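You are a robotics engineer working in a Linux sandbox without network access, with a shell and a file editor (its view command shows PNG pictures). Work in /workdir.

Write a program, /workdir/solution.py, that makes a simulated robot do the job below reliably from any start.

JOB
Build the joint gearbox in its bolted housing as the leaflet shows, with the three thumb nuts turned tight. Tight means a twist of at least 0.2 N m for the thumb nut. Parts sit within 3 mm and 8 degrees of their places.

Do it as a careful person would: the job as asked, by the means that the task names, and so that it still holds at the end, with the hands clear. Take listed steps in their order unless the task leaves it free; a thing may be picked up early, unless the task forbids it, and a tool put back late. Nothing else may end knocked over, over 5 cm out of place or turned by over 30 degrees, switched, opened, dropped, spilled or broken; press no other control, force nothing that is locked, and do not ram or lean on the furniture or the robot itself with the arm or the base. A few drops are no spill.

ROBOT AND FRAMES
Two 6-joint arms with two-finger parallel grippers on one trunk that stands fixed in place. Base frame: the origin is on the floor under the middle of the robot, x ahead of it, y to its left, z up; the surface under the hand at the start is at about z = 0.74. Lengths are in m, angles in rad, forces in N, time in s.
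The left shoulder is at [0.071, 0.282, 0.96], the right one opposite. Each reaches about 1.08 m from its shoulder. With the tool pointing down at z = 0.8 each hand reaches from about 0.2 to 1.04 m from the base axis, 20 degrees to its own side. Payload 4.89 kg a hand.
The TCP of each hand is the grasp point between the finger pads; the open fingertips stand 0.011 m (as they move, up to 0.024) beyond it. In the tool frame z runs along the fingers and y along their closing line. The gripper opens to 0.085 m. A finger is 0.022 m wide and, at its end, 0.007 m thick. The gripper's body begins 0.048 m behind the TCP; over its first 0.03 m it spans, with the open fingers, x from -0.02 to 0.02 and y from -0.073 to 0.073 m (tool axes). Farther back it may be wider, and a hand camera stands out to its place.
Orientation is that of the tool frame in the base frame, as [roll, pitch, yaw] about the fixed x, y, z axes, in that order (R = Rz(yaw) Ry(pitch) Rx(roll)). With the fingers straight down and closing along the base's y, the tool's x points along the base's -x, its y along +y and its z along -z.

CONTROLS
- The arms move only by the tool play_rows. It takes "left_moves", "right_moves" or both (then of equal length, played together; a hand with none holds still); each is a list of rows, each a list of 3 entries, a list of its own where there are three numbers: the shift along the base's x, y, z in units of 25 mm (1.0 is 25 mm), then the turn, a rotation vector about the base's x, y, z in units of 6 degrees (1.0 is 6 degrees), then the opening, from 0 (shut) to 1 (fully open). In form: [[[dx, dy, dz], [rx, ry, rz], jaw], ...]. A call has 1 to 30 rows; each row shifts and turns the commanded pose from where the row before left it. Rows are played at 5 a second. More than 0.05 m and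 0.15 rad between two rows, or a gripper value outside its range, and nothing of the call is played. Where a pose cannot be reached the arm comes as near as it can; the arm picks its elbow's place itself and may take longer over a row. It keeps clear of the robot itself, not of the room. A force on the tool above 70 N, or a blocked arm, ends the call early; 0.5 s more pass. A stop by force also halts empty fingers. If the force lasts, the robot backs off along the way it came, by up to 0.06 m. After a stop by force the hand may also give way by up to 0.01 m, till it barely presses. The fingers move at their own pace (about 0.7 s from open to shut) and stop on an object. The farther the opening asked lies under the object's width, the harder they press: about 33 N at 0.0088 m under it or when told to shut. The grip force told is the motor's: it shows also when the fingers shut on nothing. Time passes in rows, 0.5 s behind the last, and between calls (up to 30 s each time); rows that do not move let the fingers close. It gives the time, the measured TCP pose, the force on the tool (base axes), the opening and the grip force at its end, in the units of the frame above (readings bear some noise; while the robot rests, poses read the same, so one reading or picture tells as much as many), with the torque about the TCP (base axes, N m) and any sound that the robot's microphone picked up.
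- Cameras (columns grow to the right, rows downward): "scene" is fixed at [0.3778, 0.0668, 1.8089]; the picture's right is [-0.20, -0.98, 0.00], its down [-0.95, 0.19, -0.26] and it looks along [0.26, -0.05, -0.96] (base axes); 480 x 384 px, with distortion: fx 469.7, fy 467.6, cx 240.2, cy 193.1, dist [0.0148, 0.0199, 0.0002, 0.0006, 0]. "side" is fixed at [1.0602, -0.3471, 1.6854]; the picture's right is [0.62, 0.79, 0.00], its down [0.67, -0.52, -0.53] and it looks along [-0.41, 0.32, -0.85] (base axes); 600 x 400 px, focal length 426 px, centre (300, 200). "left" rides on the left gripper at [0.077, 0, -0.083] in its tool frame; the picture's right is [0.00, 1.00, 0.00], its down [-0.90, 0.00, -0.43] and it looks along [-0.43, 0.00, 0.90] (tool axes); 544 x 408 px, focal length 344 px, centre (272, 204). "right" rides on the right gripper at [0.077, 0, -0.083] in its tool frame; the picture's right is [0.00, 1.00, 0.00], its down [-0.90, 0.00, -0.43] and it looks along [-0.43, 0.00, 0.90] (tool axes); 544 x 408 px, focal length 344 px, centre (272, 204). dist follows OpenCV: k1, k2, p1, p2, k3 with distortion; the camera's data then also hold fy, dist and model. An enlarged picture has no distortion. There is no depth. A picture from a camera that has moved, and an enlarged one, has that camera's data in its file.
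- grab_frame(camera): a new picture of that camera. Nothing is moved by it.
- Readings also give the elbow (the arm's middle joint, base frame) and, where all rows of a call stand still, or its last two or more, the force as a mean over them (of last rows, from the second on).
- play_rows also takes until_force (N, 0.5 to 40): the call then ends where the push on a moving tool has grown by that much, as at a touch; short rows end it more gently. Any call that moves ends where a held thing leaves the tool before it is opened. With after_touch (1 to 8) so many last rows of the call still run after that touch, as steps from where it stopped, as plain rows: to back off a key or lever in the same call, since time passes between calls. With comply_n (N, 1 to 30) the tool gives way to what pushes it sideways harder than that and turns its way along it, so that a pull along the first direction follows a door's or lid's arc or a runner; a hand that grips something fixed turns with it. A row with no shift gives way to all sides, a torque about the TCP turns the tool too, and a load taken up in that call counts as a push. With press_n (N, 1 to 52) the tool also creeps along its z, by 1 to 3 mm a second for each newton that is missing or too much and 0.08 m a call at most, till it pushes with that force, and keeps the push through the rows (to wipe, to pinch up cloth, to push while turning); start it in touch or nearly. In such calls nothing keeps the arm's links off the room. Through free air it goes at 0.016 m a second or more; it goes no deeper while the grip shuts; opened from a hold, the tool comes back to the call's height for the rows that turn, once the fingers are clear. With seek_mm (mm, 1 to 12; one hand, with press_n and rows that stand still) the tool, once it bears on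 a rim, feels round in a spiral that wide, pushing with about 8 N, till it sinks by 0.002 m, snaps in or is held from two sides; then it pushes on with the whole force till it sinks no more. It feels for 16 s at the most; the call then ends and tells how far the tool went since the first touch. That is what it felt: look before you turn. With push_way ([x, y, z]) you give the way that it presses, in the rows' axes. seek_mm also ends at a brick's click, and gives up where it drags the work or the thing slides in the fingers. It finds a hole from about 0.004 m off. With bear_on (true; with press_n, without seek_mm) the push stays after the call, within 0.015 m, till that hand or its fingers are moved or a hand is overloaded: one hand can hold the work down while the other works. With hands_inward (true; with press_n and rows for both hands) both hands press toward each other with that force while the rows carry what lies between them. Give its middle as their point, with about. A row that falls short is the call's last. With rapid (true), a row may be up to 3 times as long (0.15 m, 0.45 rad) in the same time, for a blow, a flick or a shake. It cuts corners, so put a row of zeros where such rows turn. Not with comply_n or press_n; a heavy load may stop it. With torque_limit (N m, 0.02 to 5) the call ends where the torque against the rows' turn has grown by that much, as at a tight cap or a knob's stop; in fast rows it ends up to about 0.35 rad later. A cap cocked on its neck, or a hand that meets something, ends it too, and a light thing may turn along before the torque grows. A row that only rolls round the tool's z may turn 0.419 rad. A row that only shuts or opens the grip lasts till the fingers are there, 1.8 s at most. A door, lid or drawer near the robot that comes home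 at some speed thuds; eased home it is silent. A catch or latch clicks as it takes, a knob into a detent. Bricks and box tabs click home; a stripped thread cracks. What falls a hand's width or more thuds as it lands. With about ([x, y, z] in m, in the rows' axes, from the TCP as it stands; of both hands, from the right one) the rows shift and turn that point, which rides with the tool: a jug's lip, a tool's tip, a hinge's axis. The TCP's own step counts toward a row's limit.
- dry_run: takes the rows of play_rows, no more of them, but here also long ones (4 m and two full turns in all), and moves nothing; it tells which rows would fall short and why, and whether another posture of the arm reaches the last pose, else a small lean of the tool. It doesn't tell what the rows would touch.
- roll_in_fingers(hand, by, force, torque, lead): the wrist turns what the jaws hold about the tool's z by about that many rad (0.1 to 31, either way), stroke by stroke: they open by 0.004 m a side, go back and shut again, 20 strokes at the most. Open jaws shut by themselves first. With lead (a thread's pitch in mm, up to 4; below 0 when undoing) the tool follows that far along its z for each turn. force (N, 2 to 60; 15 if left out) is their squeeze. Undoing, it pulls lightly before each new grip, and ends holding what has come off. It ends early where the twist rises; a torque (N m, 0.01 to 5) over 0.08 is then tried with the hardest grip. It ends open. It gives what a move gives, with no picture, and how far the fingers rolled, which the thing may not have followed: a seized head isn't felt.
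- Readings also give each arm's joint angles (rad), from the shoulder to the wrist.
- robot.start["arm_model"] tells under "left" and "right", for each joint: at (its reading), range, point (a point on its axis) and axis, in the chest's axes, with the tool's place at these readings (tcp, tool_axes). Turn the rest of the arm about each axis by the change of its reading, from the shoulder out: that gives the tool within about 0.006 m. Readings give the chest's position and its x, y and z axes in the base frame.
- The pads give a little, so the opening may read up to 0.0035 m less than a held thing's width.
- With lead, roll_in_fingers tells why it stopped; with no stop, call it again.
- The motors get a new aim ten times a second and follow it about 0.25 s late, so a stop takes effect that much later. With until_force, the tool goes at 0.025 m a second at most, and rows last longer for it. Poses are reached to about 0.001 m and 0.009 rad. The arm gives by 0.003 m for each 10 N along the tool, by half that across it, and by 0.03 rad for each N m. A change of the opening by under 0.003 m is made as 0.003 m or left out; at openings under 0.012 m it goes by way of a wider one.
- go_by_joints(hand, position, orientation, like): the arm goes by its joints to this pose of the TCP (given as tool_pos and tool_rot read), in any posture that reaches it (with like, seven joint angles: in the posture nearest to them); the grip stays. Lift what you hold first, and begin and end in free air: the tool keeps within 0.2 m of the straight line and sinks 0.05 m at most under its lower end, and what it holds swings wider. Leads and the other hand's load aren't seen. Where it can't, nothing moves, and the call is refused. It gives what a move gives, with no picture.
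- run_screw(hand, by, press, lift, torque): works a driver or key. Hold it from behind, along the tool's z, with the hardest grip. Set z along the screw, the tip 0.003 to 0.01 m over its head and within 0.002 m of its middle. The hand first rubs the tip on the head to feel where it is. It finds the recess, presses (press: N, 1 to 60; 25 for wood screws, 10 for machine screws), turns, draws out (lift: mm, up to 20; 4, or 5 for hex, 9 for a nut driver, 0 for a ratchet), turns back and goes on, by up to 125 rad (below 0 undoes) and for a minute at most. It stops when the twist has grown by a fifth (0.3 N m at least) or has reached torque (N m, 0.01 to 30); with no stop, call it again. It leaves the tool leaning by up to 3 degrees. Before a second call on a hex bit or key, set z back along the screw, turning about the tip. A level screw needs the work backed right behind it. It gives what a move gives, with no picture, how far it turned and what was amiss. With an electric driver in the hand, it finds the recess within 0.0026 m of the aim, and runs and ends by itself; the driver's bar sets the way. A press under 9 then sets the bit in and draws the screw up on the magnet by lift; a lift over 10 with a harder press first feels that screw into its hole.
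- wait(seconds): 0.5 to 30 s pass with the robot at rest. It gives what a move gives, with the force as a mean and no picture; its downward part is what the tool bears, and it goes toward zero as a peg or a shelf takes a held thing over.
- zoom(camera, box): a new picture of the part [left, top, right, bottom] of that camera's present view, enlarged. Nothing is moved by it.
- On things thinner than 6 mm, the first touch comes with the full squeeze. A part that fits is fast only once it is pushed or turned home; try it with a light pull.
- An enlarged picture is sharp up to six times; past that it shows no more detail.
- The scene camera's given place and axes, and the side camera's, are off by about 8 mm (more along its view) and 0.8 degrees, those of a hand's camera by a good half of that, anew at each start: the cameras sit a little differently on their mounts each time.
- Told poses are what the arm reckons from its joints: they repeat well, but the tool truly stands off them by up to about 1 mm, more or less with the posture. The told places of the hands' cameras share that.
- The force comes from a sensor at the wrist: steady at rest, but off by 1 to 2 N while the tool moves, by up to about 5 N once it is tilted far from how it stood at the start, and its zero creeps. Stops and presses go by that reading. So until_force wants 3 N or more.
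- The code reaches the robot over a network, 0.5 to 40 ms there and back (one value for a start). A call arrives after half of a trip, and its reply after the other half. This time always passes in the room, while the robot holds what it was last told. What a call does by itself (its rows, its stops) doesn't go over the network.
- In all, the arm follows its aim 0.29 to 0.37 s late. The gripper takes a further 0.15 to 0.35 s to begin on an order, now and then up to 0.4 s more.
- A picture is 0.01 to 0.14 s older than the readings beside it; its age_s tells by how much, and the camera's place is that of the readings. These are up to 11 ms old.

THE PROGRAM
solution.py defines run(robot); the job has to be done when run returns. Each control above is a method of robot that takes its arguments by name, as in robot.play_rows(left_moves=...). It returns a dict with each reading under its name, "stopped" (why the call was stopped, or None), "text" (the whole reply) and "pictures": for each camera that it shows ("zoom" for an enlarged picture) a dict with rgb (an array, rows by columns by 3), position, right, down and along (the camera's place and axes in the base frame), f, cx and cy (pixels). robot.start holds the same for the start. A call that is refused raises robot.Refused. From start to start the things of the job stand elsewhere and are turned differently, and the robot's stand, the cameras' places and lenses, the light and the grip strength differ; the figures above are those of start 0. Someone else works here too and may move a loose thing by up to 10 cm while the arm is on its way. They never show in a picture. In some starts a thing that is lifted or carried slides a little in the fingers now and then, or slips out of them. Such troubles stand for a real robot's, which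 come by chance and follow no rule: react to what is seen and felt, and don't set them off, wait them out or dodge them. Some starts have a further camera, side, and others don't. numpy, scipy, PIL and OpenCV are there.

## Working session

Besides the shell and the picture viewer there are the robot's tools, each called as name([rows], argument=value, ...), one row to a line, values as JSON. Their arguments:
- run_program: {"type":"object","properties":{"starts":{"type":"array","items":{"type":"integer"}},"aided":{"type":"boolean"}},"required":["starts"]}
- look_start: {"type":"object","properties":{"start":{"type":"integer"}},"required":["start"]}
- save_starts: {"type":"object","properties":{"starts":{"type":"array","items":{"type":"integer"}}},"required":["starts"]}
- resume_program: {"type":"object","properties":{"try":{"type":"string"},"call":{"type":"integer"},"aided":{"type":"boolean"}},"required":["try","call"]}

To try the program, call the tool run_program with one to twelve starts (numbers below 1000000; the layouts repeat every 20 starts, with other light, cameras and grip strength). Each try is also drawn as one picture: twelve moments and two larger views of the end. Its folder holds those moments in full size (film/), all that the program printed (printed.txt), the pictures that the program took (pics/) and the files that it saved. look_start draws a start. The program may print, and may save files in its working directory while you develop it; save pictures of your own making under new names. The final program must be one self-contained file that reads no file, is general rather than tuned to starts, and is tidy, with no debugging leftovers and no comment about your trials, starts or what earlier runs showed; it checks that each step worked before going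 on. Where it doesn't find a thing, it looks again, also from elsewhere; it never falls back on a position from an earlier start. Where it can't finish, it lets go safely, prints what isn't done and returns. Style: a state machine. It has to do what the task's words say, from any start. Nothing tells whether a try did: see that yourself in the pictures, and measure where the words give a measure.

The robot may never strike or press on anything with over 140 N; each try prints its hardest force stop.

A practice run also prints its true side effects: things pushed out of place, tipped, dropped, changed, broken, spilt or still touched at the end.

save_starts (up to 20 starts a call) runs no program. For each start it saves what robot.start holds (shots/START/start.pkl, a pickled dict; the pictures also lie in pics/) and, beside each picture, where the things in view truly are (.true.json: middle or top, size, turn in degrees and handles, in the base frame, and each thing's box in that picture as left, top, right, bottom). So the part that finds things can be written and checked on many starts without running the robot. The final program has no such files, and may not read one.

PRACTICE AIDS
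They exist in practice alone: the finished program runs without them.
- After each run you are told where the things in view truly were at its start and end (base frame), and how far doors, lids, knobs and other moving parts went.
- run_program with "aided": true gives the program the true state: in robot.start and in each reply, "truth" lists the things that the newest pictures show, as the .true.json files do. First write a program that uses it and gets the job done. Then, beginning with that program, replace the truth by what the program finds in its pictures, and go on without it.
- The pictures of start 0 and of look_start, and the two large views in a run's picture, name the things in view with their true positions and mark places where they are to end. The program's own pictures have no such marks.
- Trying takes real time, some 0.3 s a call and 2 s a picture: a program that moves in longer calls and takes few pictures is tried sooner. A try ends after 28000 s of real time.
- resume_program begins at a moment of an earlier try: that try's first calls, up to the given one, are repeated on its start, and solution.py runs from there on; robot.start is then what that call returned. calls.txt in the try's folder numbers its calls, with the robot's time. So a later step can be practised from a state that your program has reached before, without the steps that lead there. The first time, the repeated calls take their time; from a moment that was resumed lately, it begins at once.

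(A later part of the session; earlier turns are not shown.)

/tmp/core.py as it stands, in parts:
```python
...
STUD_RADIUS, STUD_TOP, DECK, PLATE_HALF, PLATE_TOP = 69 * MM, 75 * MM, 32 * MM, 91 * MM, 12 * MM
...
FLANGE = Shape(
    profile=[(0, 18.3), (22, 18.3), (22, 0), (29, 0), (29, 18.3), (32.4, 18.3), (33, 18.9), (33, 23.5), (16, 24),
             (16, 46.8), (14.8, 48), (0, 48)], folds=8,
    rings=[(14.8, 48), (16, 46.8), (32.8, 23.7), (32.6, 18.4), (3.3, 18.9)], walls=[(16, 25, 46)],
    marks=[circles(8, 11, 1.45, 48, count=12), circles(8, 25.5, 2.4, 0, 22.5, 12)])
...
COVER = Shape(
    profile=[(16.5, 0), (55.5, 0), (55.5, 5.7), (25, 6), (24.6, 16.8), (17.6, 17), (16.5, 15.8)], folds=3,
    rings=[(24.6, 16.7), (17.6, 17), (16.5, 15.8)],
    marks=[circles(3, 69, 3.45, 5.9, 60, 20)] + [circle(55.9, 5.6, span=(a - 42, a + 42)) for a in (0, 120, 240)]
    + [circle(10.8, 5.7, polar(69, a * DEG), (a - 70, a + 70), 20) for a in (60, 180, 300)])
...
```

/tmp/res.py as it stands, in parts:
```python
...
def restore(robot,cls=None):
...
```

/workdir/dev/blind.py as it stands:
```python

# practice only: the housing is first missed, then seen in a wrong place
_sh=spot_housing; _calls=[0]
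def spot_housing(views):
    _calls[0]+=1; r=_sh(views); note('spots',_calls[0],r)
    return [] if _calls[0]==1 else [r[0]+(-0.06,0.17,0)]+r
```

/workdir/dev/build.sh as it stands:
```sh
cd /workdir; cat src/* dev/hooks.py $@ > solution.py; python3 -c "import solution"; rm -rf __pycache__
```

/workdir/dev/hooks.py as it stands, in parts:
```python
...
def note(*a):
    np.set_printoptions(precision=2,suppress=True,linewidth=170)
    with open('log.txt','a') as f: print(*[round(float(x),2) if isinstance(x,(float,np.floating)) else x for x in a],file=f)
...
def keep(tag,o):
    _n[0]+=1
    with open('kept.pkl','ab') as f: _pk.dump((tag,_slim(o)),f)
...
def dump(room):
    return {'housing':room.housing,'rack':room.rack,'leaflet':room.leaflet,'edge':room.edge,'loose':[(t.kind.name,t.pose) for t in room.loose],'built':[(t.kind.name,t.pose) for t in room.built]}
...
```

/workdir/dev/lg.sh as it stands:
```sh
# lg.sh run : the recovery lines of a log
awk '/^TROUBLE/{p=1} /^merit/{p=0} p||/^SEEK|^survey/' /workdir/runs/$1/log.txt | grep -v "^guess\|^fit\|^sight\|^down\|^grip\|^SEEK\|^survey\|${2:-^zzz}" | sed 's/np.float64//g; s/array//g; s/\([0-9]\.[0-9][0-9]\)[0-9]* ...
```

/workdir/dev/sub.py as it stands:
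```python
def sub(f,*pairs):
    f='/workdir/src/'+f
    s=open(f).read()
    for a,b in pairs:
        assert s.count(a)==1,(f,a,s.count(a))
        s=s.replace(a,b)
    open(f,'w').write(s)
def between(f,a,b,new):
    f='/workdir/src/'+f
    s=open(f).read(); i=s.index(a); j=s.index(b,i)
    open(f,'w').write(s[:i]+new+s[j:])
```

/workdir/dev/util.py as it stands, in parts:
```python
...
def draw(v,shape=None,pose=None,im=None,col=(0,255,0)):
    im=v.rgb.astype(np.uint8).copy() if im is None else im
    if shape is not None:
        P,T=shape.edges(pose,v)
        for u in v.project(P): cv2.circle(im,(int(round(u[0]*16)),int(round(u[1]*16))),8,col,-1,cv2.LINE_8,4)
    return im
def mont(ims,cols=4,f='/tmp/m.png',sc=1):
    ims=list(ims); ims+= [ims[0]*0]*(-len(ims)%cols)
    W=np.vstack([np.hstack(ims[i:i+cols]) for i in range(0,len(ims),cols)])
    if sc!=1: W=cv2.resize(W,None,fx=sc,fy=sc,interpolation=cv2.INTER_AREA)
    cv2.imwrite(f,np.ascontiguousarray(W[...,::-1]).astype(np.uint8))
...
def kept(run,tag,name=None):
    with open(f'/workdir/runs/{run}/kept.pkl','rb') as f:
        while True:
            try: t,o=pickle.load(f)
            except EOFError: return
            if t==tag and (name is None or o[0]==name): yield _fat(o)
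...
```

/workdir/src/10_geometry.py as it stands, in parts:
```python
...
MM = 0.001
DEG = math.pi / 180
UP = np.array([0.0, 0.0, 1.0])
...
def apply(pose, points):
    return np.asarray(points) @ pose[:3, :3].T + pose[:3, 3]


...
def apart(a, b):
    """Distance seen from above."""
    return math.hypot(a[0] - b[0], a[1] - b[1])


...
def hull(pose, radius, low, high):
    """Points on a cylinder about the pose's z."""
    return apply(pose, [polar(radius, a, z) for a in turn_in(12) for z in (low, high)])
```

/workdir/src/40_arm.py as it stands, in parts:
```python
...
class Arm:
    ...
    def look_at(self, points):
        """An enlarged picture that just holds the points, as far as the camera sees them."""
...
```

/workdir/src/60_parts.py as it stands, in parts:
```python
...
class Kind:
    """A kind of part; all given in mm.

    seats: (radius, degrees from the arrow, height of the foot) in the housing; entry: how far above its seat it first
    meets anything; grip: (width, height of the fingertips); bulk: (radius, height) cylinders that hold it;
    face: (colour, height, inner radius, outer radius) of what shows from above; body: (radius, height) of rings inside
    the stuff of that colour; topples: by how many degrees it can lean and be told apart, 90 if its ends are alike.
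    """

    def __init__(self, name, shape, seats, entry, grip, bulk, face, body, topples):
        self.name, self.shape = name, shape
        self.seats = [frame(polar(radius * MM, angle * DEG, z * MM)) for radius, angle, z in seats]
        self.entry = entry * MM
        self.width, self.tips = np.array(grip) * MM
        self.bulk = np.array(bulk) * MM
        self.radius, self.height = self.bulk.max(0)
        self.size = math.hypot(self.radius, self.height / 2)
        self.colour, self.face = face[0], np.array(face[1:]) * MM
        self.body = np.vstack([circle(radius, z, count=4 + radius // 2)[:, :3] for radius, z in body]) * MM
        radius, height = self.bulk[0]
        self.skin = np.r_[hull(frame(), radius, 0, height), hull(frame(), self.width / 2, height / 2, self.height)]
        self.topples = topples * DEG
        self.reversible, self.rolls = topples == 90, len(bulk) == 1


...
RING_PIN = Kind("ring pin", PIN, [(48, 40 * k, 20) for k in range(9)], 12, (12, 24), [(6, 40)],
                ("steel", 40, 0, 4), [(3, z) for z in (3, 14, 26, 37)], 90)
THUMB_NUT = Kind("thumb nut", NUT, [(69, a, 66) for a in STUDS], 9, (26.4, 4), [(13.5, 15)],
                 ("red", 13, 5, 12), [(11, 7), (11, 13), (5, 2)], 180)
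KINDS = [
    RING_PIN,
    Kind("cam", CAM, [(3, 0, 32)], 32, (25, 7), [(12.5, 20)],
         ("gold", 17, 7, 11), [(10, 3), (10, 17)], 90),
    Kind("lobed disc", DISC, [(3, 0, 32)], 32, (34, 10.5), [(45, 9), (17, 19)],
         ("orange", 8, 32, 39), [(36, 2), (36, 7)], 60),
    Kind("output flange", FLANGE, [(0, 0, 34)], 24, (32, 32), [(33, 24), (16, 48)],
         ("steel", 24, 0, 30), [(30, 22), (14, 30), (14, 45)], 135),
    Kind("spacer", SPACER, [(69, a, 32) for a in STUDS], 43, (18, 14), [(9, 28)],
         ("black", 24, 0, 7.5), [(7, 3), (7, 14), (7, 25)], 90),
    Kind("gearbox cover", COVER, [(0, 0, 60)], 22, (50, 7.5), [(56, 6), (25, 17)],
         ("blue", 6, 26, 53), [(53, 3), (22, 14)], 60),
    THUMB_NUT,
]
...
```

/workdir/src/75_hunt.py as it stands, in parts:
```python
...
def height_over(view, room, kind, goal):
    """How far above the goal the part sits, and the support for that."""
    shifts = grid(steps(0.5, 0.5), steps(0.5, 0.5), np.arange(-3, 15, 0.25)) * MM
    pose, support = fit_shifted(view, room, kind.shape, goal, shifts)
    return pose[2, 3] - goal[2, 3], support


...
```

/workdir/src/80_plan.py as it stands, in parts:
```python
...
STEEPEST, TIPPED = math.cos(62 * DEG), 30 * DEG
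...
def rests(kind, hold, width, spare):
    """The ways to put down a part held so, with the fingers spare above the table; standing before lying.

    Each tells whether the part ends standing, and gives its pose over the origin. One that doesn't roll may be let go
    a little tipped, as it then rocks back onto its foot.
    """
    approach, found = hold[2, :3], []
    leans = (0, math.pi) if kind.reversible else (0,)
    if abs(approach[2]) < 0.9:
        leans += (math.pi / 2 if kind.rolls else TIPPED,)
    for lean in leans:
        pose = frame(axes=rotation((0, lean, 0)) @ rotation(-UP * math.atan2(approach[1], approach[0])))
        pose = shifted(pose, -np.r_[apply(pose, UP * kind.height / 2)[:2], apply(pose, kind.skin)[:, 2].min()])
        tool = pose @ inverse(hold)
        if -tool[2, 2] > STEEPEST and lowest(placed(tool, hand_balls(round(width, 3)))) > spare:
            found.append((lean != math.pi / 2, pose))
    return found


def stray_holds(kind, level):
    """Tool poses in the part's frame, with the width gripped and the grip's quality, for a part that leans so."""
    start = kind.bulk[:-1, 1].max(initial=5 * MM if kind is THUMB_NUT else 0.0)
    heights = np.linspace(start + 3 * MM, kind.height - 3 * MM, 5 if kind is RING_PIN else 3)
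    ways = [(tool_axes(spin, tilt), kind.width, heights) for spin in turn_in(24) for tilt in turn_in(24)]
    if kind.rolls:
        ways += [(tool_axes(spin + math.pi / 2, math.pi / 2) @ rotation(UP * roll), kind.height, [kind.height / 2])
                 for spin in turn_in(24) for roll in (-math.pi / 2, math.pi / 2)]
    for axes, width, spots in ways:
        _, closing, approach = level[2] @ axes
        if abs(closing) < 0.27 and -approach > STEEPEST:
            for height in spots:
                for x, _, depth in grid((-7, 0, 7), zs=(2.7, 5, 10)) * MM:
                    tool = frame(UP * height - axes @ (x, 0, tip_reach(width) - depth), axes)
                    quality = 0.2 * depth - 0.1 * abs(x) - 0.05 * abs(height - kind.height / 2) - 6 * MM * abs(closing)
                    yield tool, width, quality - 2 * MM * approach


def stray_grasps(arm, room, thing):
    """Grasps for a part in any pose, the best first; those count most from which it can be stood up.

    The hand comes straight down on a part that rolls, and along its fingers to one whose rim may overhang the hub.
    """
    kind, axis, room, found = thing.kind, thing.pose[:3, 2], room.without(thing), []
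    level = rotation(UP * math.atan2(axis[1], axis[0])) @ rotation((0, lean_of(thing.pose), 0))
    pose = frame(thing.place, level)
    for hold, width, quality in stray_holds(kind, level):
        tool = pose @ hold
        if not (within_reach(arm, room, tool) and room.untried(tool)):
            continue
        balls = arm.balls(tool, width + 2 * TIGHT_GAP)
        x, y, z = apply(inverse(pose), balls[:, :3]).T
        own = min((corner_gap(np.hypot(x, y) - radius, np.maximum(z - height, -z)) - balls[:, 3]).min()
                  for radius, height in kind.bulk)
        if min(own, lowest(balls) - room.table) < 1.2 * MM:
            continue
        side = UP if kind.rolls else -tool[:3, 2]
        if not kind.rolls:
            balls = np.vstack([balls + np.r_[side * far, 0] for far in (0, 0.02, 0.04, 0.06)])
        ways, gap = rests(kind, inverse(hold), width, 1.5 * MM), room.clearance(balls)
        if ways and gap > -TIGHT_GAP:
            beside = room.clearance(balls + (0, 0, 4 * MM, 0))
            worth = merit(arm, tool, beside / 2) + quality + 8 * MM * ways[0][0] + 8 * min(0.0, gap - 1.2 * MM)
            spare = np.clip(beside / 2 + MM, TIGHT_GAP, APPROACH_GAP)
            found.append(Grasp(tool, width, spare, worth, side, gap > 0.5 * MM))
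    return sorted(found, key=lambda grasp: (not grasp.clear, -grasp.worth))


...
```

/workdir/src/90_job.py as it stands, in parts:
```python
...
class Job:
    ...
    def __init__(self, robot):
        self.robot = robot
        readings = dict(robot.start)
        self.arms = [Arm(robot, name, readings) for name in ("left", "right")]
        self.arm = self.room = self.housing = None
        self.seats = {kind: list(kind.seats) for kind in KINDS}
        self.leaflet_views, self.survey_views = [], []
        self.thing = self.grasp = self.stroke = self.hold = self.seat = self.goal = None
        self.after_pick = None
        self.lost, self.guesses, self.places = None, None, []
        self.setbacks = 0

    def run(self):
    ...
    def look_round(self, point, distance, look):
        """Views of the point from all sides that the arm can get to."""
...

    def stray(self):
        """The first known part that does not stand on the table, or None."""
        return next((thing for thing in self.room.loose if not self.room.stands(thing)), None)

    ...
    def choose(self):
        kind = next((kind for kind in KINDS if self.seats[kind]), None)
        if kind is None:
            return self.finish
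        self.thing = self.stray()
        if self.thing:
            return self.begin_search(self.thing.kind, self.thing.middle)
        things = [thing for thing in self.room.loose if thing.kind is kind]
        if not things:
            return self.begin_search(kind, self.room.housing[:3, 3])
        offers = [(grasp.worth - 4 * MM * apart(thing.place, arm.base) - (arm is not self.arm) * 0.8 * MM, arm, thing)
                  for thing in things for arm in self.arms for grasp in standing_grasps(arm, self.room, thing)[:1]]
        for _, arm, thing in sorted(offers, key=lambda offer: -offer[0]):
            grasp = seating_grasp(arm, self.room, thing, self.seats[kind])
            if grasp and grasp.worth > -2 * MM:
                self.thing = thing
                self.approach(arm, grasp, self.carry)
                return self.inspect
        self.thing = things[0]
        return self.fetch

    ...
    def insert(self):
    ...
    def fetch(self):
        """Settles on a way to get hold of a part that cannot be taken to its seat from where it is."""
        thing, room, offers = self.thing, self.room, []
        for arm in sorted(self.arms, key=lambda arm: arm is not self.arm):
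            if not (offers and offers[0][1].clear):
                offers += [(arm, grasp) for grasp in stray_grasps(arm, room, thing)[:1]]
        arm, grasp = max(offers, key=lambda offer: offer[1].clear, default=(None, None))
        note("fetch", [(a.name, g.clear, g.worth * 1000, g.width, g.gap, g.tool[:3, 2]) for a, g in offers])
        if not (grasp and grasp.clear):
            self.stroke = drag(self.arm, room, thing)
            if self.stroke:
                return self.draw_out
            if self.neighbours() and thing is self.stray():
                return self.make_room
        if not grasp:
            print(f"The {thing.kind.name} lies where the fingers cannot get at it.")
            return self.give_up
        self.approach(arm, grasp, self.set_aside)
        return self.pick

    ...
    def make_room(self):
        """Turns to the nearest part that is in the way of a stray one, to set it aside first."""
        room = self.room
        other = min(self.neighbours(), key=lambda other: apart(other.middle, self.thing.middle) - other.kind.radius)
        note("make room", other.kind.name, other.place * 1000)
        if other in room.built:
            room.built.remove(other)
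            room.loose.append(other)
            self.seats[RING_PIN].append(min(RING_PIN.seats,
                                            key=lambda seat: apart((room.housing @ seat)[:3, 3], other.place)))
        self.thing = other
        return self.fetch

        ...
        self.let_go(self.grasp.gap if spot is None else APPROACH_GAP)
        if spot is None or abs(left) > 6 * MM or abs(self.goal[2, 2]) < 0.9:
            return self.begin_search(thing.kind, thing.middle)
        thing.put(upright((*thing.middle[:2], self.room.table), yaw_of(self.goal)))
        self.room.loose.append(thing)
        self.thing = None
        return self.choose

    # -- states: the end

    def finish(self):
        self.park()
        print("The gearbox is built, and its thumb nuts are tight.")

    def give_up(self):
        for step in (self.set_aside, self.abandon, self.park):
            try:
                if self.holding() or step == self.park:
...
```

run_program(starts=[24,35,36,37])

```text
start 24: the program crashed; ended at 0 s after 4 calls; force stops 0; side effects: none; picture: runs/027_start24/film.png
truly, at the start (base frame, m): ring pin middle [0.515, 0.129, 0.76], turned 23.0 degrees; ring pin middle [0.56, 0.339, 0.76], turned 25.0 degrees; ring pin middle [0.444, 0.051, 0.76], turned 151.0 degrees; ring pin middle [0.689, 0.509, 0.76], turned 41.0 degrees; ring pin middle [0.603, 0.202, 0.76], turned 81.0 degrees; ring pin middle [0.524, 0.181, 0.76], turned 50.0 degrees; ring pin middle [0.473, 0.237, 0.76], turned -117.0 degrees; ring pin middle [0.52, 0.227, 0.76], turned -37.0 degrees; ring pin middle [0.731, 0.212, 0.76], turned -128.0 degrees; cam middle [0.52, 0.427, 0.75], turned 57.0 degrees; lobed disc middle [0.463, 0.324, 0.749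], turned 176.0 degrees; output flange middle [0.512, -0.132, 0.764], turned -117.0 degrees; gearbox cover middle [0.672, -0.102, 0.749], turned -175.0 degrees; spacer middle [0.517, 0.0, 0.754], turned -49.0 degrees; spacer middle [0.546, 0.049, 0.754], turned -1.0 degrees; spacer middle [0.752, -0.298, 0.754], turned -53.0 degrees
truly, at the end (base frame, m): ring pin middle [0.515, 0.129, 0.76], turned 23.0 degrees; ring pin middle [0.56, 0.339, 0.76], turned 25.0 degrees; ring pin middle [0.444, 0.051, 0.76], turned 151.0 degrees; ring pin middle [0.689, 0.509, 0.76], turned 41.0 degrees; ring pin middle [0.603, 0.202, 0.76], turned 81.0 degrees; ring pin middle [0.524, 0.181, 0.76], turned 50.0 degrees; ring pin middle [0.473, 0.237, 0.76], turned -117.0 degrees; ring pin middle [0.52, 0.227, 0.76], turned -37.0 degrees; ring pin middle [0.731, 0.212, 0.76], turned -128.0 degrees; cam middle [0.52, 0.427, 0.75], turned 57.0 degrees; lobed disc middle [0.463, 0.324, 0.749], turned 176.0 degrees; output flange middle [0.512, -0.132, 0.764], turned -117.0 degrees; gearbox cover middle [0.672, -0.102, 0.749], turned -175.0 degrees; spacer middle [0.517, 0.0, 0.754], turned -49.0 degrees; spacer middle [0.546, 0.049, 0.754], turned -1.0 degrees; spacer middle [0.752, -0.298, 0.754], turned -53.0 degrees
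Trouble in find_housing: the housing does not show
Traceback (most recent call last):
  File "solution.py", line 1979, in run
    Job(robot).run()
    ~~~~~~~~~~~~~~^^
  File "solution.py", line 1476, in run
    state = state()
  File "solution.py", line 2047, in recover
    self.arm.drop=None
    ^^^^^^^^^^^^^
AttributeError: 'NoneType' object has no attribute 'drop' and no __dict__ for setting new attributes

start 35: the program crashed; ended at 0 s after 4 calls; force stops 0; side effects: none; picture: runs/027_start35/film.png
truly, at the start (base frame, m): ring pin middle [0.519, 0.205, 0.76], turned -165.0 degrees; ring pin middle [0.513, 0.314, 0.76], turned 132.0 degrees; ring pin middle [0.767, -0.014, 0.76], turned -90.0 degrees; ring pin middle [0.439, 0.254, 0.76], turned 57.0 degrees; ring pin middle [0.485, 0.27, 0.76], turned -129.0 degrees; ring pin middle [0.556, 0.313, 0.76], turned 114.0 degrees; ring pin middle [0.592, 0.312, 0.76], turned -100.0 degrees; ring pin middle [0.515, 0.155, 0.76], turned -166.0 degrees; ring pin middle [0.773, 0.195, 0.76], turned -62.0 degrees; cam middle [0.812, 0.298, 0.75], turned -8.0 degrees; lobed disc middle [0.604, 0.502, 0.749], turned -153.0 degrees; output flange middle [0.492, -0.002, 0.764], turned -10.0 degrees; gearbox cover middle [0.642, -0.039, 0.749], turned 179.0 degrees; spacer middle [0.493, 0.091, 0.754], turned -5.0 degrees; spacer middle [0.806, 0.105, 0.754], turned 156.0 degrees; spacer middle [0.464, -0.136, 0.754], turned -127.0 degrees
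truly, at the end (base frame, m): ring pin middle [0.519, 0.205, 0.76], turned -165.0 degrees; ring pin middle [0.513, 0.314, 0.76], turned 132.0 degrees; ring pin middle [0.767, -0.014, 0.76], turned -90.0 degrees; ring pin middle [0.439, 0.254, 0.76], turned 57.0 degrees; ring pin middle [0.485, 0.27, 0.76], turned -129.0 degrees; ring pin middle [0.556, 0.313, 0.76], turned 114.0 degrees; ring pin middle [0.592, 0.312, 0.76], turned -100.0 degrees; ring pin middle [0.515, 0.155, 0.76], turned -166.0 degrees; ring pin middle [0.773, 0.195, 0.76], turned -62.0 degrees; cam middle [0.812, 0.298, 0.75], turned -8.0 degrees; lobed disc middle [0.604, 0.502, 0.749], turned -153.0 degrees; output flange middle [0.492, -0.002, 0.764], turned -10.0 degrees; gearbox cover middle [0.642, -0.039, 0.749], turned 179.0 degrees; spacer middle [0.493, 0.091, 0.754], turned -5.0 degrees; spacer middle [0.806, 0.105, 0.754], turned 156.0 degrees; spacer middle [0.464, -0.136, 0.754], turned -127.0 degrees
Trouble in find_housing: the housing does not show
Traceback (most recent call last):
  File "solution.py", line 1979, in run
    Job(robot).run()
    ~~~~~~~~~~~~~~^^
  File "solution.py", line 1476, in run
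    state = state()
  File "solution.py", line 2047, in recover
    self.arm.drop=None
    ^^^^^^^^^^^^^
AttributeError: 'NoneType' object has no attribute 'drop' and no __dict__ for setting new attributes

start 36: the program crashed; ended at 0 s after 4 calls; force stops 0; side effects: none; picture: runs/027_start36/film.png
truly, at the start (base frame, m): ring pin middle [0.49, 0.254, 0.76], turned -39.0 degrees; ring pin middle [0.682, 0.412, 0.76], turned -42.0 degrees; ring pin middle [0.425, 0.452, 0.76], turned -134.0 degrees; ring pin middle [0.47, 0.049, 0.76], turned 91.0 degrees; ring pin middle [0.6, 0.45, 0.76], turned -58.0 degrees; ring pin middle [0.673, 0.156, 0.76], turned 56.0 degrees; ring pin middle [0.551, 0.268, 0.76], turned -115.0 degrees; ring pin middle [0.549, 0.501, 0.76], turned 156.0 degrees; ring pin middle [0.669, 0.321, 0.76], turned 121.0 degrees; cam middle [0.698, 0.48, 0.75], turned 170.0 degrees; lobed disc middle [0.369, 0.346, 0.749], turned -43.0 degrees; output flange middle [0.412, 0.201, 0.764], turned -51.0 degrees; gearbox cover middle [0.707, -0.243, 0.749], turned 22.0 degrees; spacer middle [0.474, -0.248, 0.754], turned 137.0 degrees; spacer middle [0.359, -0.184, 0.754], turned -49.0 degrees; spacer middle [0.538, 0.027, 0.754], turned -107.0 degrees
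truly, at the end (base frame, m): ring pin middle [0.49, 0.254, 0.76], turned -39.0 degrees; ring pin middle [0.682, 0.412, 0.76], turned -42.0 degrees; ring pin middle [0.425, 0.452, 0.76], turned -134.0 degrees; ring pin middle [0.47, 0.049, 0.76], turned 91.0 degrees; ring pin middle [0.6, 0.45, 0.76], turned -58.0 degrees; ring pin middle [0.673, 0.156, 0.76], turned 56.0 degrees; ring pin middle [0.551, 0.268, 0.76], turned -115.0 degrees; ring pin middle [0.549, 0.501, 0.76], turned 156.0 degrees; ring pin middle [0.669, 0.321, 0.76], turned 121.0 degrees; cam middle [0.698, 0.48, 0.75], turned 170.0 degrees; lobed disc middle [0.369, 0.346, 0.749], turned -43.0 degrees; output flange middle [0.412, 0.201, 0.764], turned -51.0 degrees; gearbox cover middle [0.707, -0.243, 0.749], turned 22.0 degrees; spacer middle [0.474, -0.248, 0.754], turned 137.0 degrees; spacer middle [0.359, -0.184, 0.754], turned -49.0 degrees; spacer middle [0.538, 0.027, 0.754], turned -107.0 degrees
Trouble in find_housing: the housing does not show
Traceback (most recent call last):
  File "solution.py", line 1979, in run
    Job(robot).run()
    ~~~~~~~~~~~~~~^^
  File "solution.py", line 1476, in run
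    state = state()
  File "solution.py", line 2047, in recover
    self.arm.drop=None
    ^^^^^^^^^^^^^
AttributeError: 'NoneType' object has no attribute 'drop' and no __dict__ for setting new attributes

start 37: the program crashed; ended at 0 s after 4 calls; force stops 0; side effects: none; picture: runs/027_start37/film.png
truly, at the start (base frame, m): ring pin middle [0.5, -0.015, 0.76], turned 128.0 degrees; ring pin middle [0.567, 0.282, 0.76], turned -161.0 degrees; ring pin middle [0.663, 0.363, 0.76], turned 111.0 degrees; ring pin middle [0.683, 0.431, 0.76], turned 131.0 degrees; ring pin middle [0.551, 0.236, 0.76], turned 59.0 degrees; ring pin middle [0.553, -0.159, 0.76], turned -159.0 degrees; ring pin middle [0.765, 0.054, 0.76], turned 29.0 degrees; ring pin middle [0.527, 0.389, 0.76], turned 174.0 degrees; ring pin middle [0.446, 0.217, 0.76], turned 134.0 degrees; cam middle [0.524, 0.195, 0.75], turned -168.0 degrees; lobed disc middle [0.507, 0.091, 0.749], turned 145.0 degrees; output flange middle [0.477, -0.209, 0.764], turned -118.0 degrees; gearbox cover middle [0.673, -0.159, 0.749], turned -100.0 degrees; spacer middle [0.585, -0.294, 0.754], turned -132.0 degrees; spacer middle [0.482, -0.077, 0.754], turned -13.0 degrees; spacer middle [0.853, -0.169, 0.754], turned 84.0 degrees
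truly, at the end (base frame, m): ring pin middle [0.5, -0.015, 0.76], turned 128.0 degrees; ring pin middle [0.567, 0.282, 0.76], turned -161.0 degrees; ring pin middle [0.663, 0.363, 0.76], turned 111.0 degrees; ring pin middle [0.683, 0.431, 0.76], turned 131.0 degrees; ring pin middle [0.551, 0.236, 0.76], turned 59.0 degrees; ring pin middle [0.553, -0.159, 0.76], turned -159.0 degrees; ring pin middle [0.765, 0.054, 0.76], turned 29.0 degrees; ring pin middle [0.527, 0.389, 0.76], turned 174.0 degrees; ring pin middle [0.446, 0.217, 0.76], turned 134.0 degrees; cam middle [0.524, 0.195, 0.75], turned -168.0 degrees; lobed disc middle [0.507, 0.091, 0.749], turned 145.0 degrees; output flange middle [0.477, -0.209, 0.764], turned -118.0 degrees; gearbox cover middle [0.673, -0.159, 0.749], turned -100.0 degrees; spacer middle [0.585, -0.294, 0.754], turned -132.0 degrees; spacer middle [0.482, -0.077, 0.754], turned -13.0 degrees; spacer middle [0.853, -0.169, 0.754], turned 84.0 degrees
Trouble in find_housing: the housing does not show
Traceback (most recent call last):
  File "solution.py", line 1979, in run
    Job(robot).run()
    ~~~~~~~~~~~~~~^^
  File "solution.py", line 1476, in run
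    state = state()
  File "solution.py", line 2047, in recover
    self.arm.drop=None
    ^^^^^^^^^^^^^
AttributeError: 'NoneType' object has no attribute 'drop' and no __dict__ for setting new attributes
```

```bash
cd /workdir && sed -i 's/^    self.arm.drop=None\n    return _rec/XX/' dev/drop.py && python3 - <<'E'
s=open('/workdir/dev/drop.py').read()
s=s.replace("    self.arm.drop=None\n    return _rec","    if self.arm: self.arm.drop=None\n    return _rec")
open('/workdir/dev/drop.py','w').write(s)
E
cat dev/drop.py dev/blind.py > /tmp/x.py; sh dev/build.sh /tmp/x.py
```

```text
(no output)
```

run_program(starts=[24,35,36,37])

```text
start 24: the program ran to its end; ended at 2003 s after 808 calls; force stops 0; side effects: none; picture: runs/028_start24/film.png
truly, at the start (base frame, m): ring pin middle [0.515, 0.129, 0.76], turned 23.0 degrees; ring pin middle [0.56, 0.339, 0.76], turned 25.0 degrees; ring pin middle [0.444, 0.051, 0.76], turned 151.0 degrees; ring pin middle [0.689, 0.509, 0.76], turned 41.0 degrees; ring pin middle [0.603, 0.202, 0.76], turned 81.0 degrees; ring pin middle [0.524, 0.181, 0.76], turned 50.0 degrees; ring pin middle [0.473, 0.237, 0.76], turned -117.0 degrees; ring pin middle [0.52, 0.227, 0.76], turned -37.0 degrees; ring pin middle [0.731, 0.212, 0.76], turned -128.0 degrees; cam middle [0.52, 0.427, 0.75], turned 57.0 degrees; lobed disc middle [0.463, 0.324, 0.749], turned 176.0 degrees; output flange middle [0.512, -0.132, 0.764], turned -117.0 degrees; gearbox cover middle [0.672, -0.102, 0.749], turned -175.0 degrees; spacer middle [0.517, 0.0, 0.754], turned -49.0 degrees; spacer middle [0.546, 0.049, 0.754], turned -1.0 degrees; spacer middle [0.752, -0.298, 0.754], turned -53.0 degrees
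truly, at the end (base frame, m): ring pin middle [0.603, 0.092, 0.78], turned -37.0 degrees; ring pin middle [0.666, 0.145, 0.78], turned -8.0 degrees; ring pin middle [0.65, 0.052, 0.78], turned 161.0 degrees; ring pin middle [0.692, 0.125, 0.78], turned 17.0 degrees; ring pin middle [0.681, 0.063, 0.78], turned -119.0 degrees; ring pin middle [0.619, 0.064, 0.78], turned 34.0 degrees; ring pin middle [0.609, 0.124, 0.78], turned -127.0 degrees; ring pin middle [0.634, 0.145, 0.78], turned -17.0 degrees; ring pin middle [0.698, 0.092, 0.78], turned 162.0 degrees; cam middle [0.65, 0.097, 0.782], turned -88.0 degrees; lobed disc middle [0.65, 0.097, 0.781], turned 91.0 degrees; output flange middle [0.575, -0.253, 0.764], turned 80.0 degrees; gearbox cover middle [0.672, -0.102, 0.749], turned -175.0 degrees; spacer middle [0.517, 0.0, 0.754], turned -49.0 degrees; spacer middle [0.546, 0.049, 0.754], turned -1.0 degrees; spacer middle [0.752, -0.298, 0.754], turned -53.0 degrees
Trouble in find_housing: the housing does not show
Trouble in calibrate: the housing is not where it seemed to be
Trouble in carry: PRACTICE DROP
Trouble in carry: PRACTICE DROP
Trouble in examine: out of reach
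The output flange is nowhere to be seen.
Not fitted: 1 x output flange, 3 x spacer, 1 x gearbox cover, 3 x thumb nut

start 35: the program ran to its end; ended at 2200 s after 1001 calls; force stops 0; side effects: none; picture: runs/028_start35/film.png
truly, at the start (base frame, m): ring pin middle [0.519, 0.205, 0.76], turned -165.0 degrees; ring pin middle [0.513, 0.314, 0.76], turned 132.0 degrees; ring pin middle [0.767, -0.014, 0.76], turned -90.0 degrees; ring pin middle [0.439, 0.254, 0.76], turned 57.0 degrees; ring pin middle [0.485, 0.27, 0.76], turned -129.0 degrees; ring pin middle [0.556, 0.313, 0.76], turned 114.0 degrees; ring pin middle [0.592, 0.312, 0.76], turned -100.0 degrees; ring pin middle [0.515, 0.155, 0.76], turned -166.0 degrees; ring pin middle [0.773, 0.195, 0.76], turned -62.0 degrees; cam middle [0.812, 0.298, 0.75], turned -8.0 degrees; lobed disc middle [0.604, 0.502, 0.749], turned -153.0 degrees; output flange middle [0.492, -0.002, 0.764], turned -10.0 degrees; gearbox cover middle [0.642, -0.039, 0.749], turned 179.0 degrees; spacer middle [0.493, 0.091, 0.754], turned -5.0 degrees; spacer middle [0.806, 0.105, 0.754], turned 156.0 degrees; spacer middle [0.464, -0.136, 0.754], turned -127.0 degrees
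truly, at the end (base frame, m): ring pin middle [0.619, 0.114, 0.78], turned -169.0 degrees; ring pin middle [0.666, 0.195, 0.78], turned 101.0 degrees; ring pin middle [0.681, 0.114, 0.78], turned -52.0 degrees; ring pin middle [0.608, 0.174, 0.78], turned 47.0 degrees; ring pin middle [0.634, 0.195, 0.78], turned -108.0 degrees; ring pin middle [0.692, 0.174, 0.78], turned 76.0 degrees; ring pin middle [0.65, 0.102, 0.78], turned -120.0 degrees; ring pin middle [0.516, 0.309, 0.76], turned 78.0 degrees; ring pin middle [0.697, 0.142, 0.78], turned -102.0 degrees; cam middle [0.65, 0.147, 0.782], turned -90.0 degrees; lobed disc middle [0.651, 0.147, 0.781], turned 91.0 degrees; output flange middle [0.65, 0.15, 0.798], turned 135.0 degrees; gearbox cover middle [0.66, 0.144, 0.809], turned 151.0 degrees; spacer middle [0.591, 0.115, 0.786], turned 45.0 degrees; spacer middle [0.65, 0.219, 0.786], turned -9.0 degrees; spacer middle [0.709, 0.116, 0.786], turned -117.0 degrees
Trouble in find_housing: the housing does not show
Trouble in calibrate: the housing is not where it seemed to be
Trouble in carry: PRACTICE DROP
Trouble in carry: PRACTICE DROP
Trouble in pick: the ring pin is not where it was
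Trouble in carry: PRACTICE DROP
Trouble in pick: the fingers did not get round the output flange
Trouble in carry: PRACTICE DROP
Trouble in carry: PRACTICE DROP
Trouble in carry: PRACTICE DROP
Trouble in pick: the thumb nut is not where it was
The gearbox is built, and its thumb nuts are tight.

start 36: the program ran to its end; ended at 1373 s after 571 calls; force stops 0; side effects: none; picture: runs/028_start36/film.png
truly, at the start (base frame, m): ring pin middle [0.49, 0.254, 0.76], turned -39.0 degrees; ring pin middle [0.682, 0.412, 0.76], turned -42.0 degrees; ring pin middle [0.425, 0.452, 0.76], turned -134.0 degrees; ring pin middle [0.47, 0.049, 0.76], turned 91.0 degrees; ring pin middle [0.6, 0.45, 0.76], turned -58.0 degrees; ring pin middle [0.673, 0.156, 0.76], turned 56.0 degrees; ring pin middle [0.551, 0.268, 0.76], turned -115.0 degrees; ring pin middle [0.549, 0.501, 0.76], turned 156.0 degrees; ring pin middle [0.669, 0.321, 0.76], turned 121.0 degrees; cam middle [0.698, 0.48, 0.75], turned 170.0 degrees; lobed disc middle [0.369, 0.346, 0.749], turned -43.0 degrees; output flange middle [0.412, 0.201, 0.764], turned -51.0 degrees; gearbox cover middle [0.707, -0.243, 0.749], turned 22.0 degrees; spacer middle [0.474, -0.248, 0.754], turned 137.0 degrees; spacer middle [0.359, -0.184, 0.754], turned -49.0 degrees; spacer middle [0.538, 0.027, 0.754], turned -107.0 degrees
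truly, at the end (base frame, m): ring pin middle [0.533, 0.195, 0.78], turned -39.0 degrees; ring pin middle [0.503, 0.141, 0.78], turned 101.0 degrees; ring pin middle [0.581, 0.113, 0.78], turned 85.0 degrees; ring pin middle [0.597, 0.142, 0.78], turned -115.0 degrees; lobed disc middle [0.55, 0.148, 0.781], turned -136.0 degrees; output flange middle [0.55, 0.15, 0.798], turned -45.0 degrees; gearbox cover middle [0.561, 0.144, 0.809], turned 150.0 degrees; spacer middle [0.49, 0.116, 0.786], turned 167.0 degrees; spacer middle [0.61, 0.116, 0.786], turned -99.0 degrees; spacer middle [0.55, 0.219, 0.786], turned -48.0 degrees; thumb nut middle [0.61, 0.115, 0.814], turned -144.0 degrees; thumb nut middle [0.55, 0.219, 0.814], turned -163.0 degrees; thumb nut middle [0.49, 0.116, 0.814], turned -130.0 degrees; pin holder middle [0.58, 0.35, 0.747], turned -90.0 degrees
Trouble in find_housing: the housing does not show
Trouble in calibrate: the housing is not where it seemed to be
Trouble in pick: the lobed disc is not where it was
Trouble in carry: PRACTICE DROP
Trouble in carry: PRACTICE DROP
The gearbox is built, and its thumb nuts are tight.

start 37: the program ran to its end; ended at 1613 s after 657 calls; force stops 0; side effects: none; picture: runs/028_start37/film.png
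truly, at the start (base frame, m): ring pin middle [0.5, -0.015, 0.76], turned 128.0 degrees; ring pin middle [0.567, 0.282, 0.76], turned -161.0 degrees; ring pin middle [0.663, 0.363, 0.76], turned 111.0 degrees; ring pin middle [0.683, 0.431, 0.76], turned 131.0 degrees; ring pin middle [0.551, 0.236, 0.76], turned 59.0 degrees; ring pin middle [0.553, -0.159, 0.76], turned -159.0 degrees; ring pin middle [0.765, 0.054, 0.76], turned 29.0 degrees; ring pin middle [0.527, 0.389, 0.76], turned 174.0 degrees; ring pin middle [0.446, 0.217, 0.76], turned 134.0 degrees; cam middle [0.524, 0.195, 0.75], turned -168.0 degrees; lobed disc middle [0.507, 0.091, 0.749], turned 145.0 degrees; output flange middle [0.477, -0.209, 0.764], turned -118.0 degrees; gearbox cover middle [0.673, -0.159, 0.749], turned -100.0 degrees; spacer middle [0.585, -0.294, 0.754], turned -132.0 degrees; spacer middle [0.482, -0.077, 0.754], turned -13.0 degrees; spacer middle [0.853, -0.169, 0.754], turned 84.0 degrees
truly, at the end (base frame, m): ring pin middle [0.619, 0.013, 0.78], turned 138.0 degrees; ring pin middle [0.633, 0.095, 0.78], turned -145.0 degrees; ring pin middle [0.697, 0.041, 0.78], turned 62.0 degrees; ring pin middle [0.65, 0.002, 0.78], turned 92.0 degrees; ring pin middle [0.692, 0.074, 0.78], turned 49.0 degrees; ring pin middle [0.681, 0.013, 0.78], turned -149.0 degrees; ring pin middle [0.603, 0.041, 0.78], turned 79.0 degrees; ring pin middle [0.666, 0.095, 0.78], turned 144.0 degrees; ring pin middle [0.609, 0.074, 0.78], turned 124.0 degrees; cam middle [0.65, 0.047, 0.782], turned -89.0 degrees; lobed disc middle [0.65, 0.048, 0.781], turned 90.0 degrees; output flange middle [0.65, 0.05, 0.798], turned -90.0 degrees; gearbox cover middle [0.651, 0.062, 0.809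], turned -90.0 degrees; spacer middle [0.71, 0.016, 0.786], turned -162.0 degrees; spacer middle [0.65, 0.119, 0.786], turned 72.0 degrees; spacer middle [0.59, 0.015, 0.786], turned 104.0 degrees
Trouble in find_housing: the housing does not show
Trouble in calibrate: the housing is not where it seemed to be
Trouble in carry: PRACTICE DROP
Trouble in carry: PRACTICE DROP
Trouble in carry: PRACTICE DROP
The gearbox is built, and its thumb nuts are tight.
```

```bash
cd /workdir && grep -v "^guess\|^fit\|^cal\|^spots" runs/028_start35/log.txt | sed 's/np.float64//g; s/array//g; s/\([0-9]\.[0-9][0-9]\)[0-9]*/\1/g; s/  */ /g; s/ring //' | awk '/PRACTICE/{p=1} p' | head -48 | cut -c1-120; echo; sh dev/lg.sh 028_start24 | head -24
```

```text
TROUBLE 365.8 carry PRACTICE DROP
search cam [0.65 0.15 0.74] 5
examine [668.64 158.26 785.36] 90.02 0.91
fetch [('left', False, (-14.42), (0.02), (0.00), ([-0., 0., -1.])), ('right', False, (-14.02), (0.02), (0.00), ([-0., 0.
make room pin [690.88 174.06 760.34]
fetch [('left', True, (14.29), (0.01), (0.00), ([-0., 0., -1.]))]
sight pin left [690.79 174.16 760.36] [-0.09 0.1 0.01] 0.97
grip 12.0 [ 0.69 -0.12 0.03 2.38 -0.94 -2. ] [-0.56 0.7 0.63]
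aside [549.66 309.65 740.38] 0.0
down [ 0.79 -0.58 -0.33 -0.17 -1.05 3.76] [ 0.2 -0.5 1.1]
search cam [0.67 0.16 0.74] 5
examine [668.68 158.23 784.89] 90.11 0.93
fetch [('left', True, (7.91), (0.02), (0.00), ([-0.66, 0.27, -0.71]))]
sight cam left [659.39 161.98 784.79] [-0.03 -0.01 -0.11] 0.92
grip 24.8 [ 0.49 -0.06 -0.05 -3.2 -1.11 -4.56] [-0.74 1.5 2.58]
aside [729.66 9.65 740.38] 0.0
down [ 0.34 0.24 0.02 4.96 -4.99 -3.78] [ 1.4 -2.3 -2.8]
sight pin left [550.66 308.86 740.34] [ 1.01 -0.79 -0.04] 0.93
merit 8.0 yaw 0.05
sight pin left [550.65 308.97 740.34] [-0.01 0.11 -0. ] 0.95
grip 12.0 [ 0.09 -0.16 -0.59 3.41 4.16 -1.81] [ 0.05 -0.2 0. ]
TROUBLE 546.6 carry PRACTICE DROP
search pin [0.69 0.17 0.74] 5
examine [622.71 169.19 778.81] 90.08 0.72
fetch [('left', True, (-3.22), (0.01), (0.00), ([ 0., 0., -1.]))]
sight pin left [633.79 185.73 778.76] [-0.08 -0.06 -0.08] 0.8
grip 12.0 [-1.46 0.39 -1.45 5.06 0.92 -3.07] [-1.66 1.26 0.11]
aside [569.66 309.65 746.38] 90.0
down [-0.23 -0.63 12.07 3.54 -3.31 -3.95] [ 0.2 0. -0.1]
search pin [0.55 0.31 0.74] 5
examine [548.45 308.67 746.48] 89.76 0.73
fetch [('left', True, (17.52), (0.01), (0.00), ([ 0.5 , -0.01, -0.86]))]
sight pin left [527.49 308.67 746.41] [-0.97 -0.53 0.01] 0.16
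TROUBLE 643.5 pick the pin is not where it was
search pin [0.55 0.31 0.74] 5
examine [548.17 308.66 746.64] 90.75 0.8
fetch [('left', True, (17.23), (0.01), (0.00), ([-0.7 , 0.02, -0.72]))]
sight pin left [568.28 308.07 746.8 ] [ 0.12 -0.05 -0.1 ] 0.8
grip 11.6 [ 0.3 -0.1 -0.59 -0.27 0.74 -0.71] [-0.89 2.18 2.46]
aside [549.66 309.65 780.38] 180.0
down [ 0.78 -0.22 0.16 -1.17 2.14 2.38] [-0.5 -2.4 0.1]
sight pin left [550.35 309.2 740.34] [ 0.69 -0.45 -0.04] 0.96
merit 8.0 yaw 0.05
sight pin left [550.4 309.24 740.34] [ 0.05 0.04 -0. ] 0.93
grip 12.0 [-0.02 0.49 0.02 -3.41 -4.16 -2.55] [-0.03 -0.08 0.21]
held 0.16 0.75
down [ 0.07 0.13 -0.04 -4.21 -0.56 1.97] [0.1 0.4 0.6]
seated -0.19 0.98

TROUBLE 0.0 find_housing the housing does not show
spots 2 [, ]
cal 0.04
TROUBLE 11.8 calibrate the housing is not where it seemed to be
spots 3 []
cal 0.68
cal 0.78
cal 0.8
cal 0.69
cal 0.82
cal 0.8
cal 0.82
cal 0.79
cal 0.83
right 9 [649.78 100.06 740.59] -89.92 0.14
cal 0.69
cal 0.82
cal 0.81
cal 0.74
cal 0.84
cal 0.84
cal 0.84
cal 0.82
cal 0.83
```

```bash
cd /workdir && sh dev/lg.sh 028_start24 | awk '/PRACTICE/{p=1} p' | head -14; sh dev/lg.sh 028_start35 | awk '/flange/{p=1} p' | head -12; cat > /tmp/a.py <<'E'
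import sys; sys.path.insert(0,'/workdir/dev')
from util import *
L=[e for e in kept('028_start24','close') if e[0]=='output flange']
print(len(L),[ (apply(e[2],UP*.024)*1000).round() for e in L])
e=min(L,key=lambda e:apart(e[2][:3,3],(.575,-.253)))
mont([draw(v) for v in e[1][:4]],4,sc=.6)
print([(i,e[0],round(e[1]['time'],1)) for i,e in enumerate(kept('028_start35','check'))])
print([(i,e[0],round(e[1]['time'],1)) for i,e in enumerate(kept('028_start24','check'))])
E
python3 /tmp/a.py
```

```text
TROUBLE 359.5 carry PRACTICE DROP
search pin [0.68 0.06 0.74] 5
examine [648.98 143.46 776.83] 88.46 0.88
fetch [('left', True, (-2.92), (0.01), (0.00), )]
aside [569.78 260.06 746.59] 90.0
search pin [0.55 0.26 0.74] 5
examine [549.45 260.64 746.61] 90.06 0.89
fetch [('left', True, (17.55), (0.01), (0.00), )]
aside [549.78 260.06 780.59] 180.0
TROUBLE 614.0 carry PRACTICE DROP
search output flange [0.61 0.04 0.74] 5
search output flange [0.65 0.1 0.74] 5
search output flange [ 0.65 -0.1 0.74] 5
examine [ 571.28 -250.1 759.96] 146.42 0.22
search output flange [0.65 0.15 0.74] 5
examine [564.21 34.04 767.12] 125.6 0.64
fetch [('left', False, (-8.88), (0.03), (0.00), ), ('right', False, (-8.45), (0.03), (0.00), )]
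make room gearbox cover [630.16 -39.35 740.38]
fetch [('left', True, (18.83), (0.05), (0.00), )]
aside [ 589.66 -110.35 740.38] 0.0
search output flange [0.56 0.03 0.74] 5
examine [561.2 35.32 767.02] 126.11 0.72
fetch [('left', False, (0.09), (0.03), (0.00), ), ('right', False, (0.49), (0.03), (0.00), )]
touch [ 2.67 0.86 3.18 -2.43 -4.15 -0.54] [-0.8 1.7 2.6]
TROUBLE 951.2 pick the fingers did not get round the output flange
search output flange [0.56 0.04 0.74] 5
17 [array([ 575., -235.,  779.]), array([ 605., -230.,  772.]), array([ 536., -235.,  776.]), array([ 575., -228.,  776.]), array([ 599., -238.,  774.]), array([589., 183., 789.]), array([589., 182., 789.]), array([578., 180., 781.]), array([ 578., -254.,  767.]), array([ 602., -256.,  775.]), array([ 565., -282.,  771.]), array([ 573., -250.,  767.]), array([ 543., -257.,  773.]), array([ 578., -225.,  771.]), array([ 961., -333.,  783.]), array([1037.,  452.,  844.]), array([1034.,  444.,  832.])]
[(0, 'cam', 365.8), (1, 'cam', 448.4), (2, 'ring pin', 546.6), (3, 'ring pin', 605.1), (4, 'ring pin', 643.5), (5, 'output flange', 803.3), (6, 'output flange', 892.8), (7, 'output flange', 951.2), (8, 'output flange', 1033.2), (9, 'spacer', 1171.6), (10, 'gearbox cover', 1308.4), (11, 'thumb nut', 1425.5), (12, 'thumb nut', 1507.0), (13, 'thumb nut', 1598.9)]
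[(0, 'ring pin', 359.5), (1, 'ring pin', 417.7), (2, 'output flange', 614.0)]
```

View /tmp/m.png

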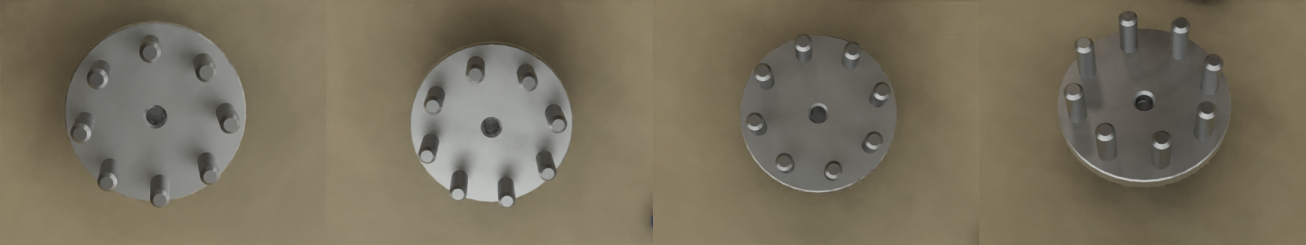

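```bash
cd /workdir && cat > /tmp/e.py <<'E'
import sys; sys.path.insert(0,'/workdir/dev')
from sub import *
sub('60_parts.py',('''topples: by how many degrees it can lean and be told apart, 90 if its ends are alike.
    """

    def __init__(self, name, shape, seats, entry, grip, bulk, face, body, topples):''','''topples: by how many degrees it can lean and be told apart, 90 if its ends are alike;
    lies: by how many degrees it leans once it has toppled over.
    """

    def __init__(self, name, shape, seats, entry, grip, bulk, face, body, topples, lies=90):'''),
('self.topples = topples * DEG','self.topples, self.lies = topples * DEG, lies * DEG'),
('(14, 45)], 135),','(14, 45)], 180, 126),'),
('''    Kind("gearbox cover", COVER, [(0, 0, 60)], 22, (50, 7.5), [(56, 6), (25, 17)],
         ("blue", 6, 26, 53), [(53, 3), (22, 14)], 60),
''','''    GEARBOX_COVER,
'''),
('''THUMB_NUT = Kind(''','''GEARBOX_COVER = Kind("gearbox cover", COVER, [(0, 0, 60)], 22, (50, 7.5), [(56, 6), (25, 17)],
                     ("blue", 6, 26, 53), [(53, 3), (22, 14)], 60)
THUMB_NUT = Kind('''))
sub('80_plan.py',('''        leans += (math.pi / 2 if kind.rolls else TIPPED,)
''','''        leans += (kind.lies,) if kind.rolls else (TIPPED, kind.lies)
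'''),('found.append((lean != math.pi / 2, pose))','found.append((lean != kind.lies, pose))'),
('''    if kind.rolls:
        ways +=''','''    if kind.shape is FLANGE:
        ways += [(axes, 2 * kind.radius, [start - 3 * MM]) for axes, _, _ in ways]
    if kind.rolls:
        ways +='''),
('''        if not kind.rolls:
            balls = np.vstack([balls + np.r_[side * far, 0] for far in (0, 0.02, 0.04, 0.06)])
''','''        way_in = [balls + np.r_[side * far, 0] for far in (() if kind.rolls else (0.02, 0.04, 0.06))]
        balls = np.vstack([balls, arm.balls(tool, width)] + way_in)
'''))
sub('90_job.py',('''        self.setbacks = 0
''','''        self.setbacks, self.pins_in_doubt = 0, False
'''),
('''    def stray(self):''','''    def hole_of(self, pin):
        return min(RING_PIN.seats, key=lambda seat: apart((self.room.housing @ seat)[:3, 3], pin.place))

    def count_unseated(self, pin):
        self.room.built.remove(pin)
        self.seats[RING_PIN].append(self.hole_of(pin))

    def stray(self):'''),
('''            room.built.remove(other)
            room.loose.append(other)
            self.seats[RING_PIN].append(min(RING_PIN.seats,
                                            key=lambda seat: apart((room.housing @ seat)[:3, 3], other.place)))
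''','''            self.count_unseated(other)
            room.loose.append(other)
'''),
('''        things = [thing for thing in self.room.loose if thing.kind is kind]
''','''        if self.pins_in_doubt:
            return self.count_pins
        things = [thing for thing in self.room.loose if thing.kind is kind]
'''),
('''        thing, room, offers = self.thing, self.room, []
''','''        thing, room, offers = self.thing, self.room, []
        if apart(thing.middle, room.housing[:3, 3]) < PLATE_HALF and self.seats[GEARBOX_COVER]:
            self.pins_in_doubt = True
'''),
('''    # -- states: the end
''','''    def count_pins(self):
        """Looks whether the pins are still in their holes after the fingers have been fishing among them."""
        arm, room = self.arm, self.room
        ring = hull(arm.housing, 58 * MM, DECK, 62 * MM)
        views = self.look_round(ring.mean(0), 0.25, lambda: arm.look_at(ring))
        keep("pins", ("pins", views, arm.housing, dump(room)))
        for pin in [thing for thing in room.built if thing.kind is RING_PIN]:
            supports = [height_over(view, room, RING_PIN, arm.housing @ self.hole_of(pin))[1] for view in views]
            note("pin", pin.place * 1000, np.array(supports))
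            if views and np.median(supports) < 0.4:
                self.count_unseated(pin)
        self.pins_in_doubt = False
        return self.choose

    # -- states: the end
'''))
E
python3 /tmp/e.py; python3 dev/resume.py 028_start35 check 4 > /tmp/res.py; cat >> /tmp/res.py <<'E'
def run(robot):
    j=restore(robot); j.find_housing=j.search; j.pins_in_doubt=True
    ch=j.choose
    def choose():
        if not j.seats[KINDS[2]]: return None
        return ch()
    j.choose=choose; j.run()
E
sh dev/build.sh /tmp/res.py; grep -n " 643\.5 s" runs/028_start35/calls.txt; grep -n " 614\.0 s" runs/028_start24/calls.txt
```

```text
398:398 643.5 s play_rows
399:399 643.5 s zoom
388:388 614.0 s play_rows
389:389 614.0 s grab_frametime 643.5
```

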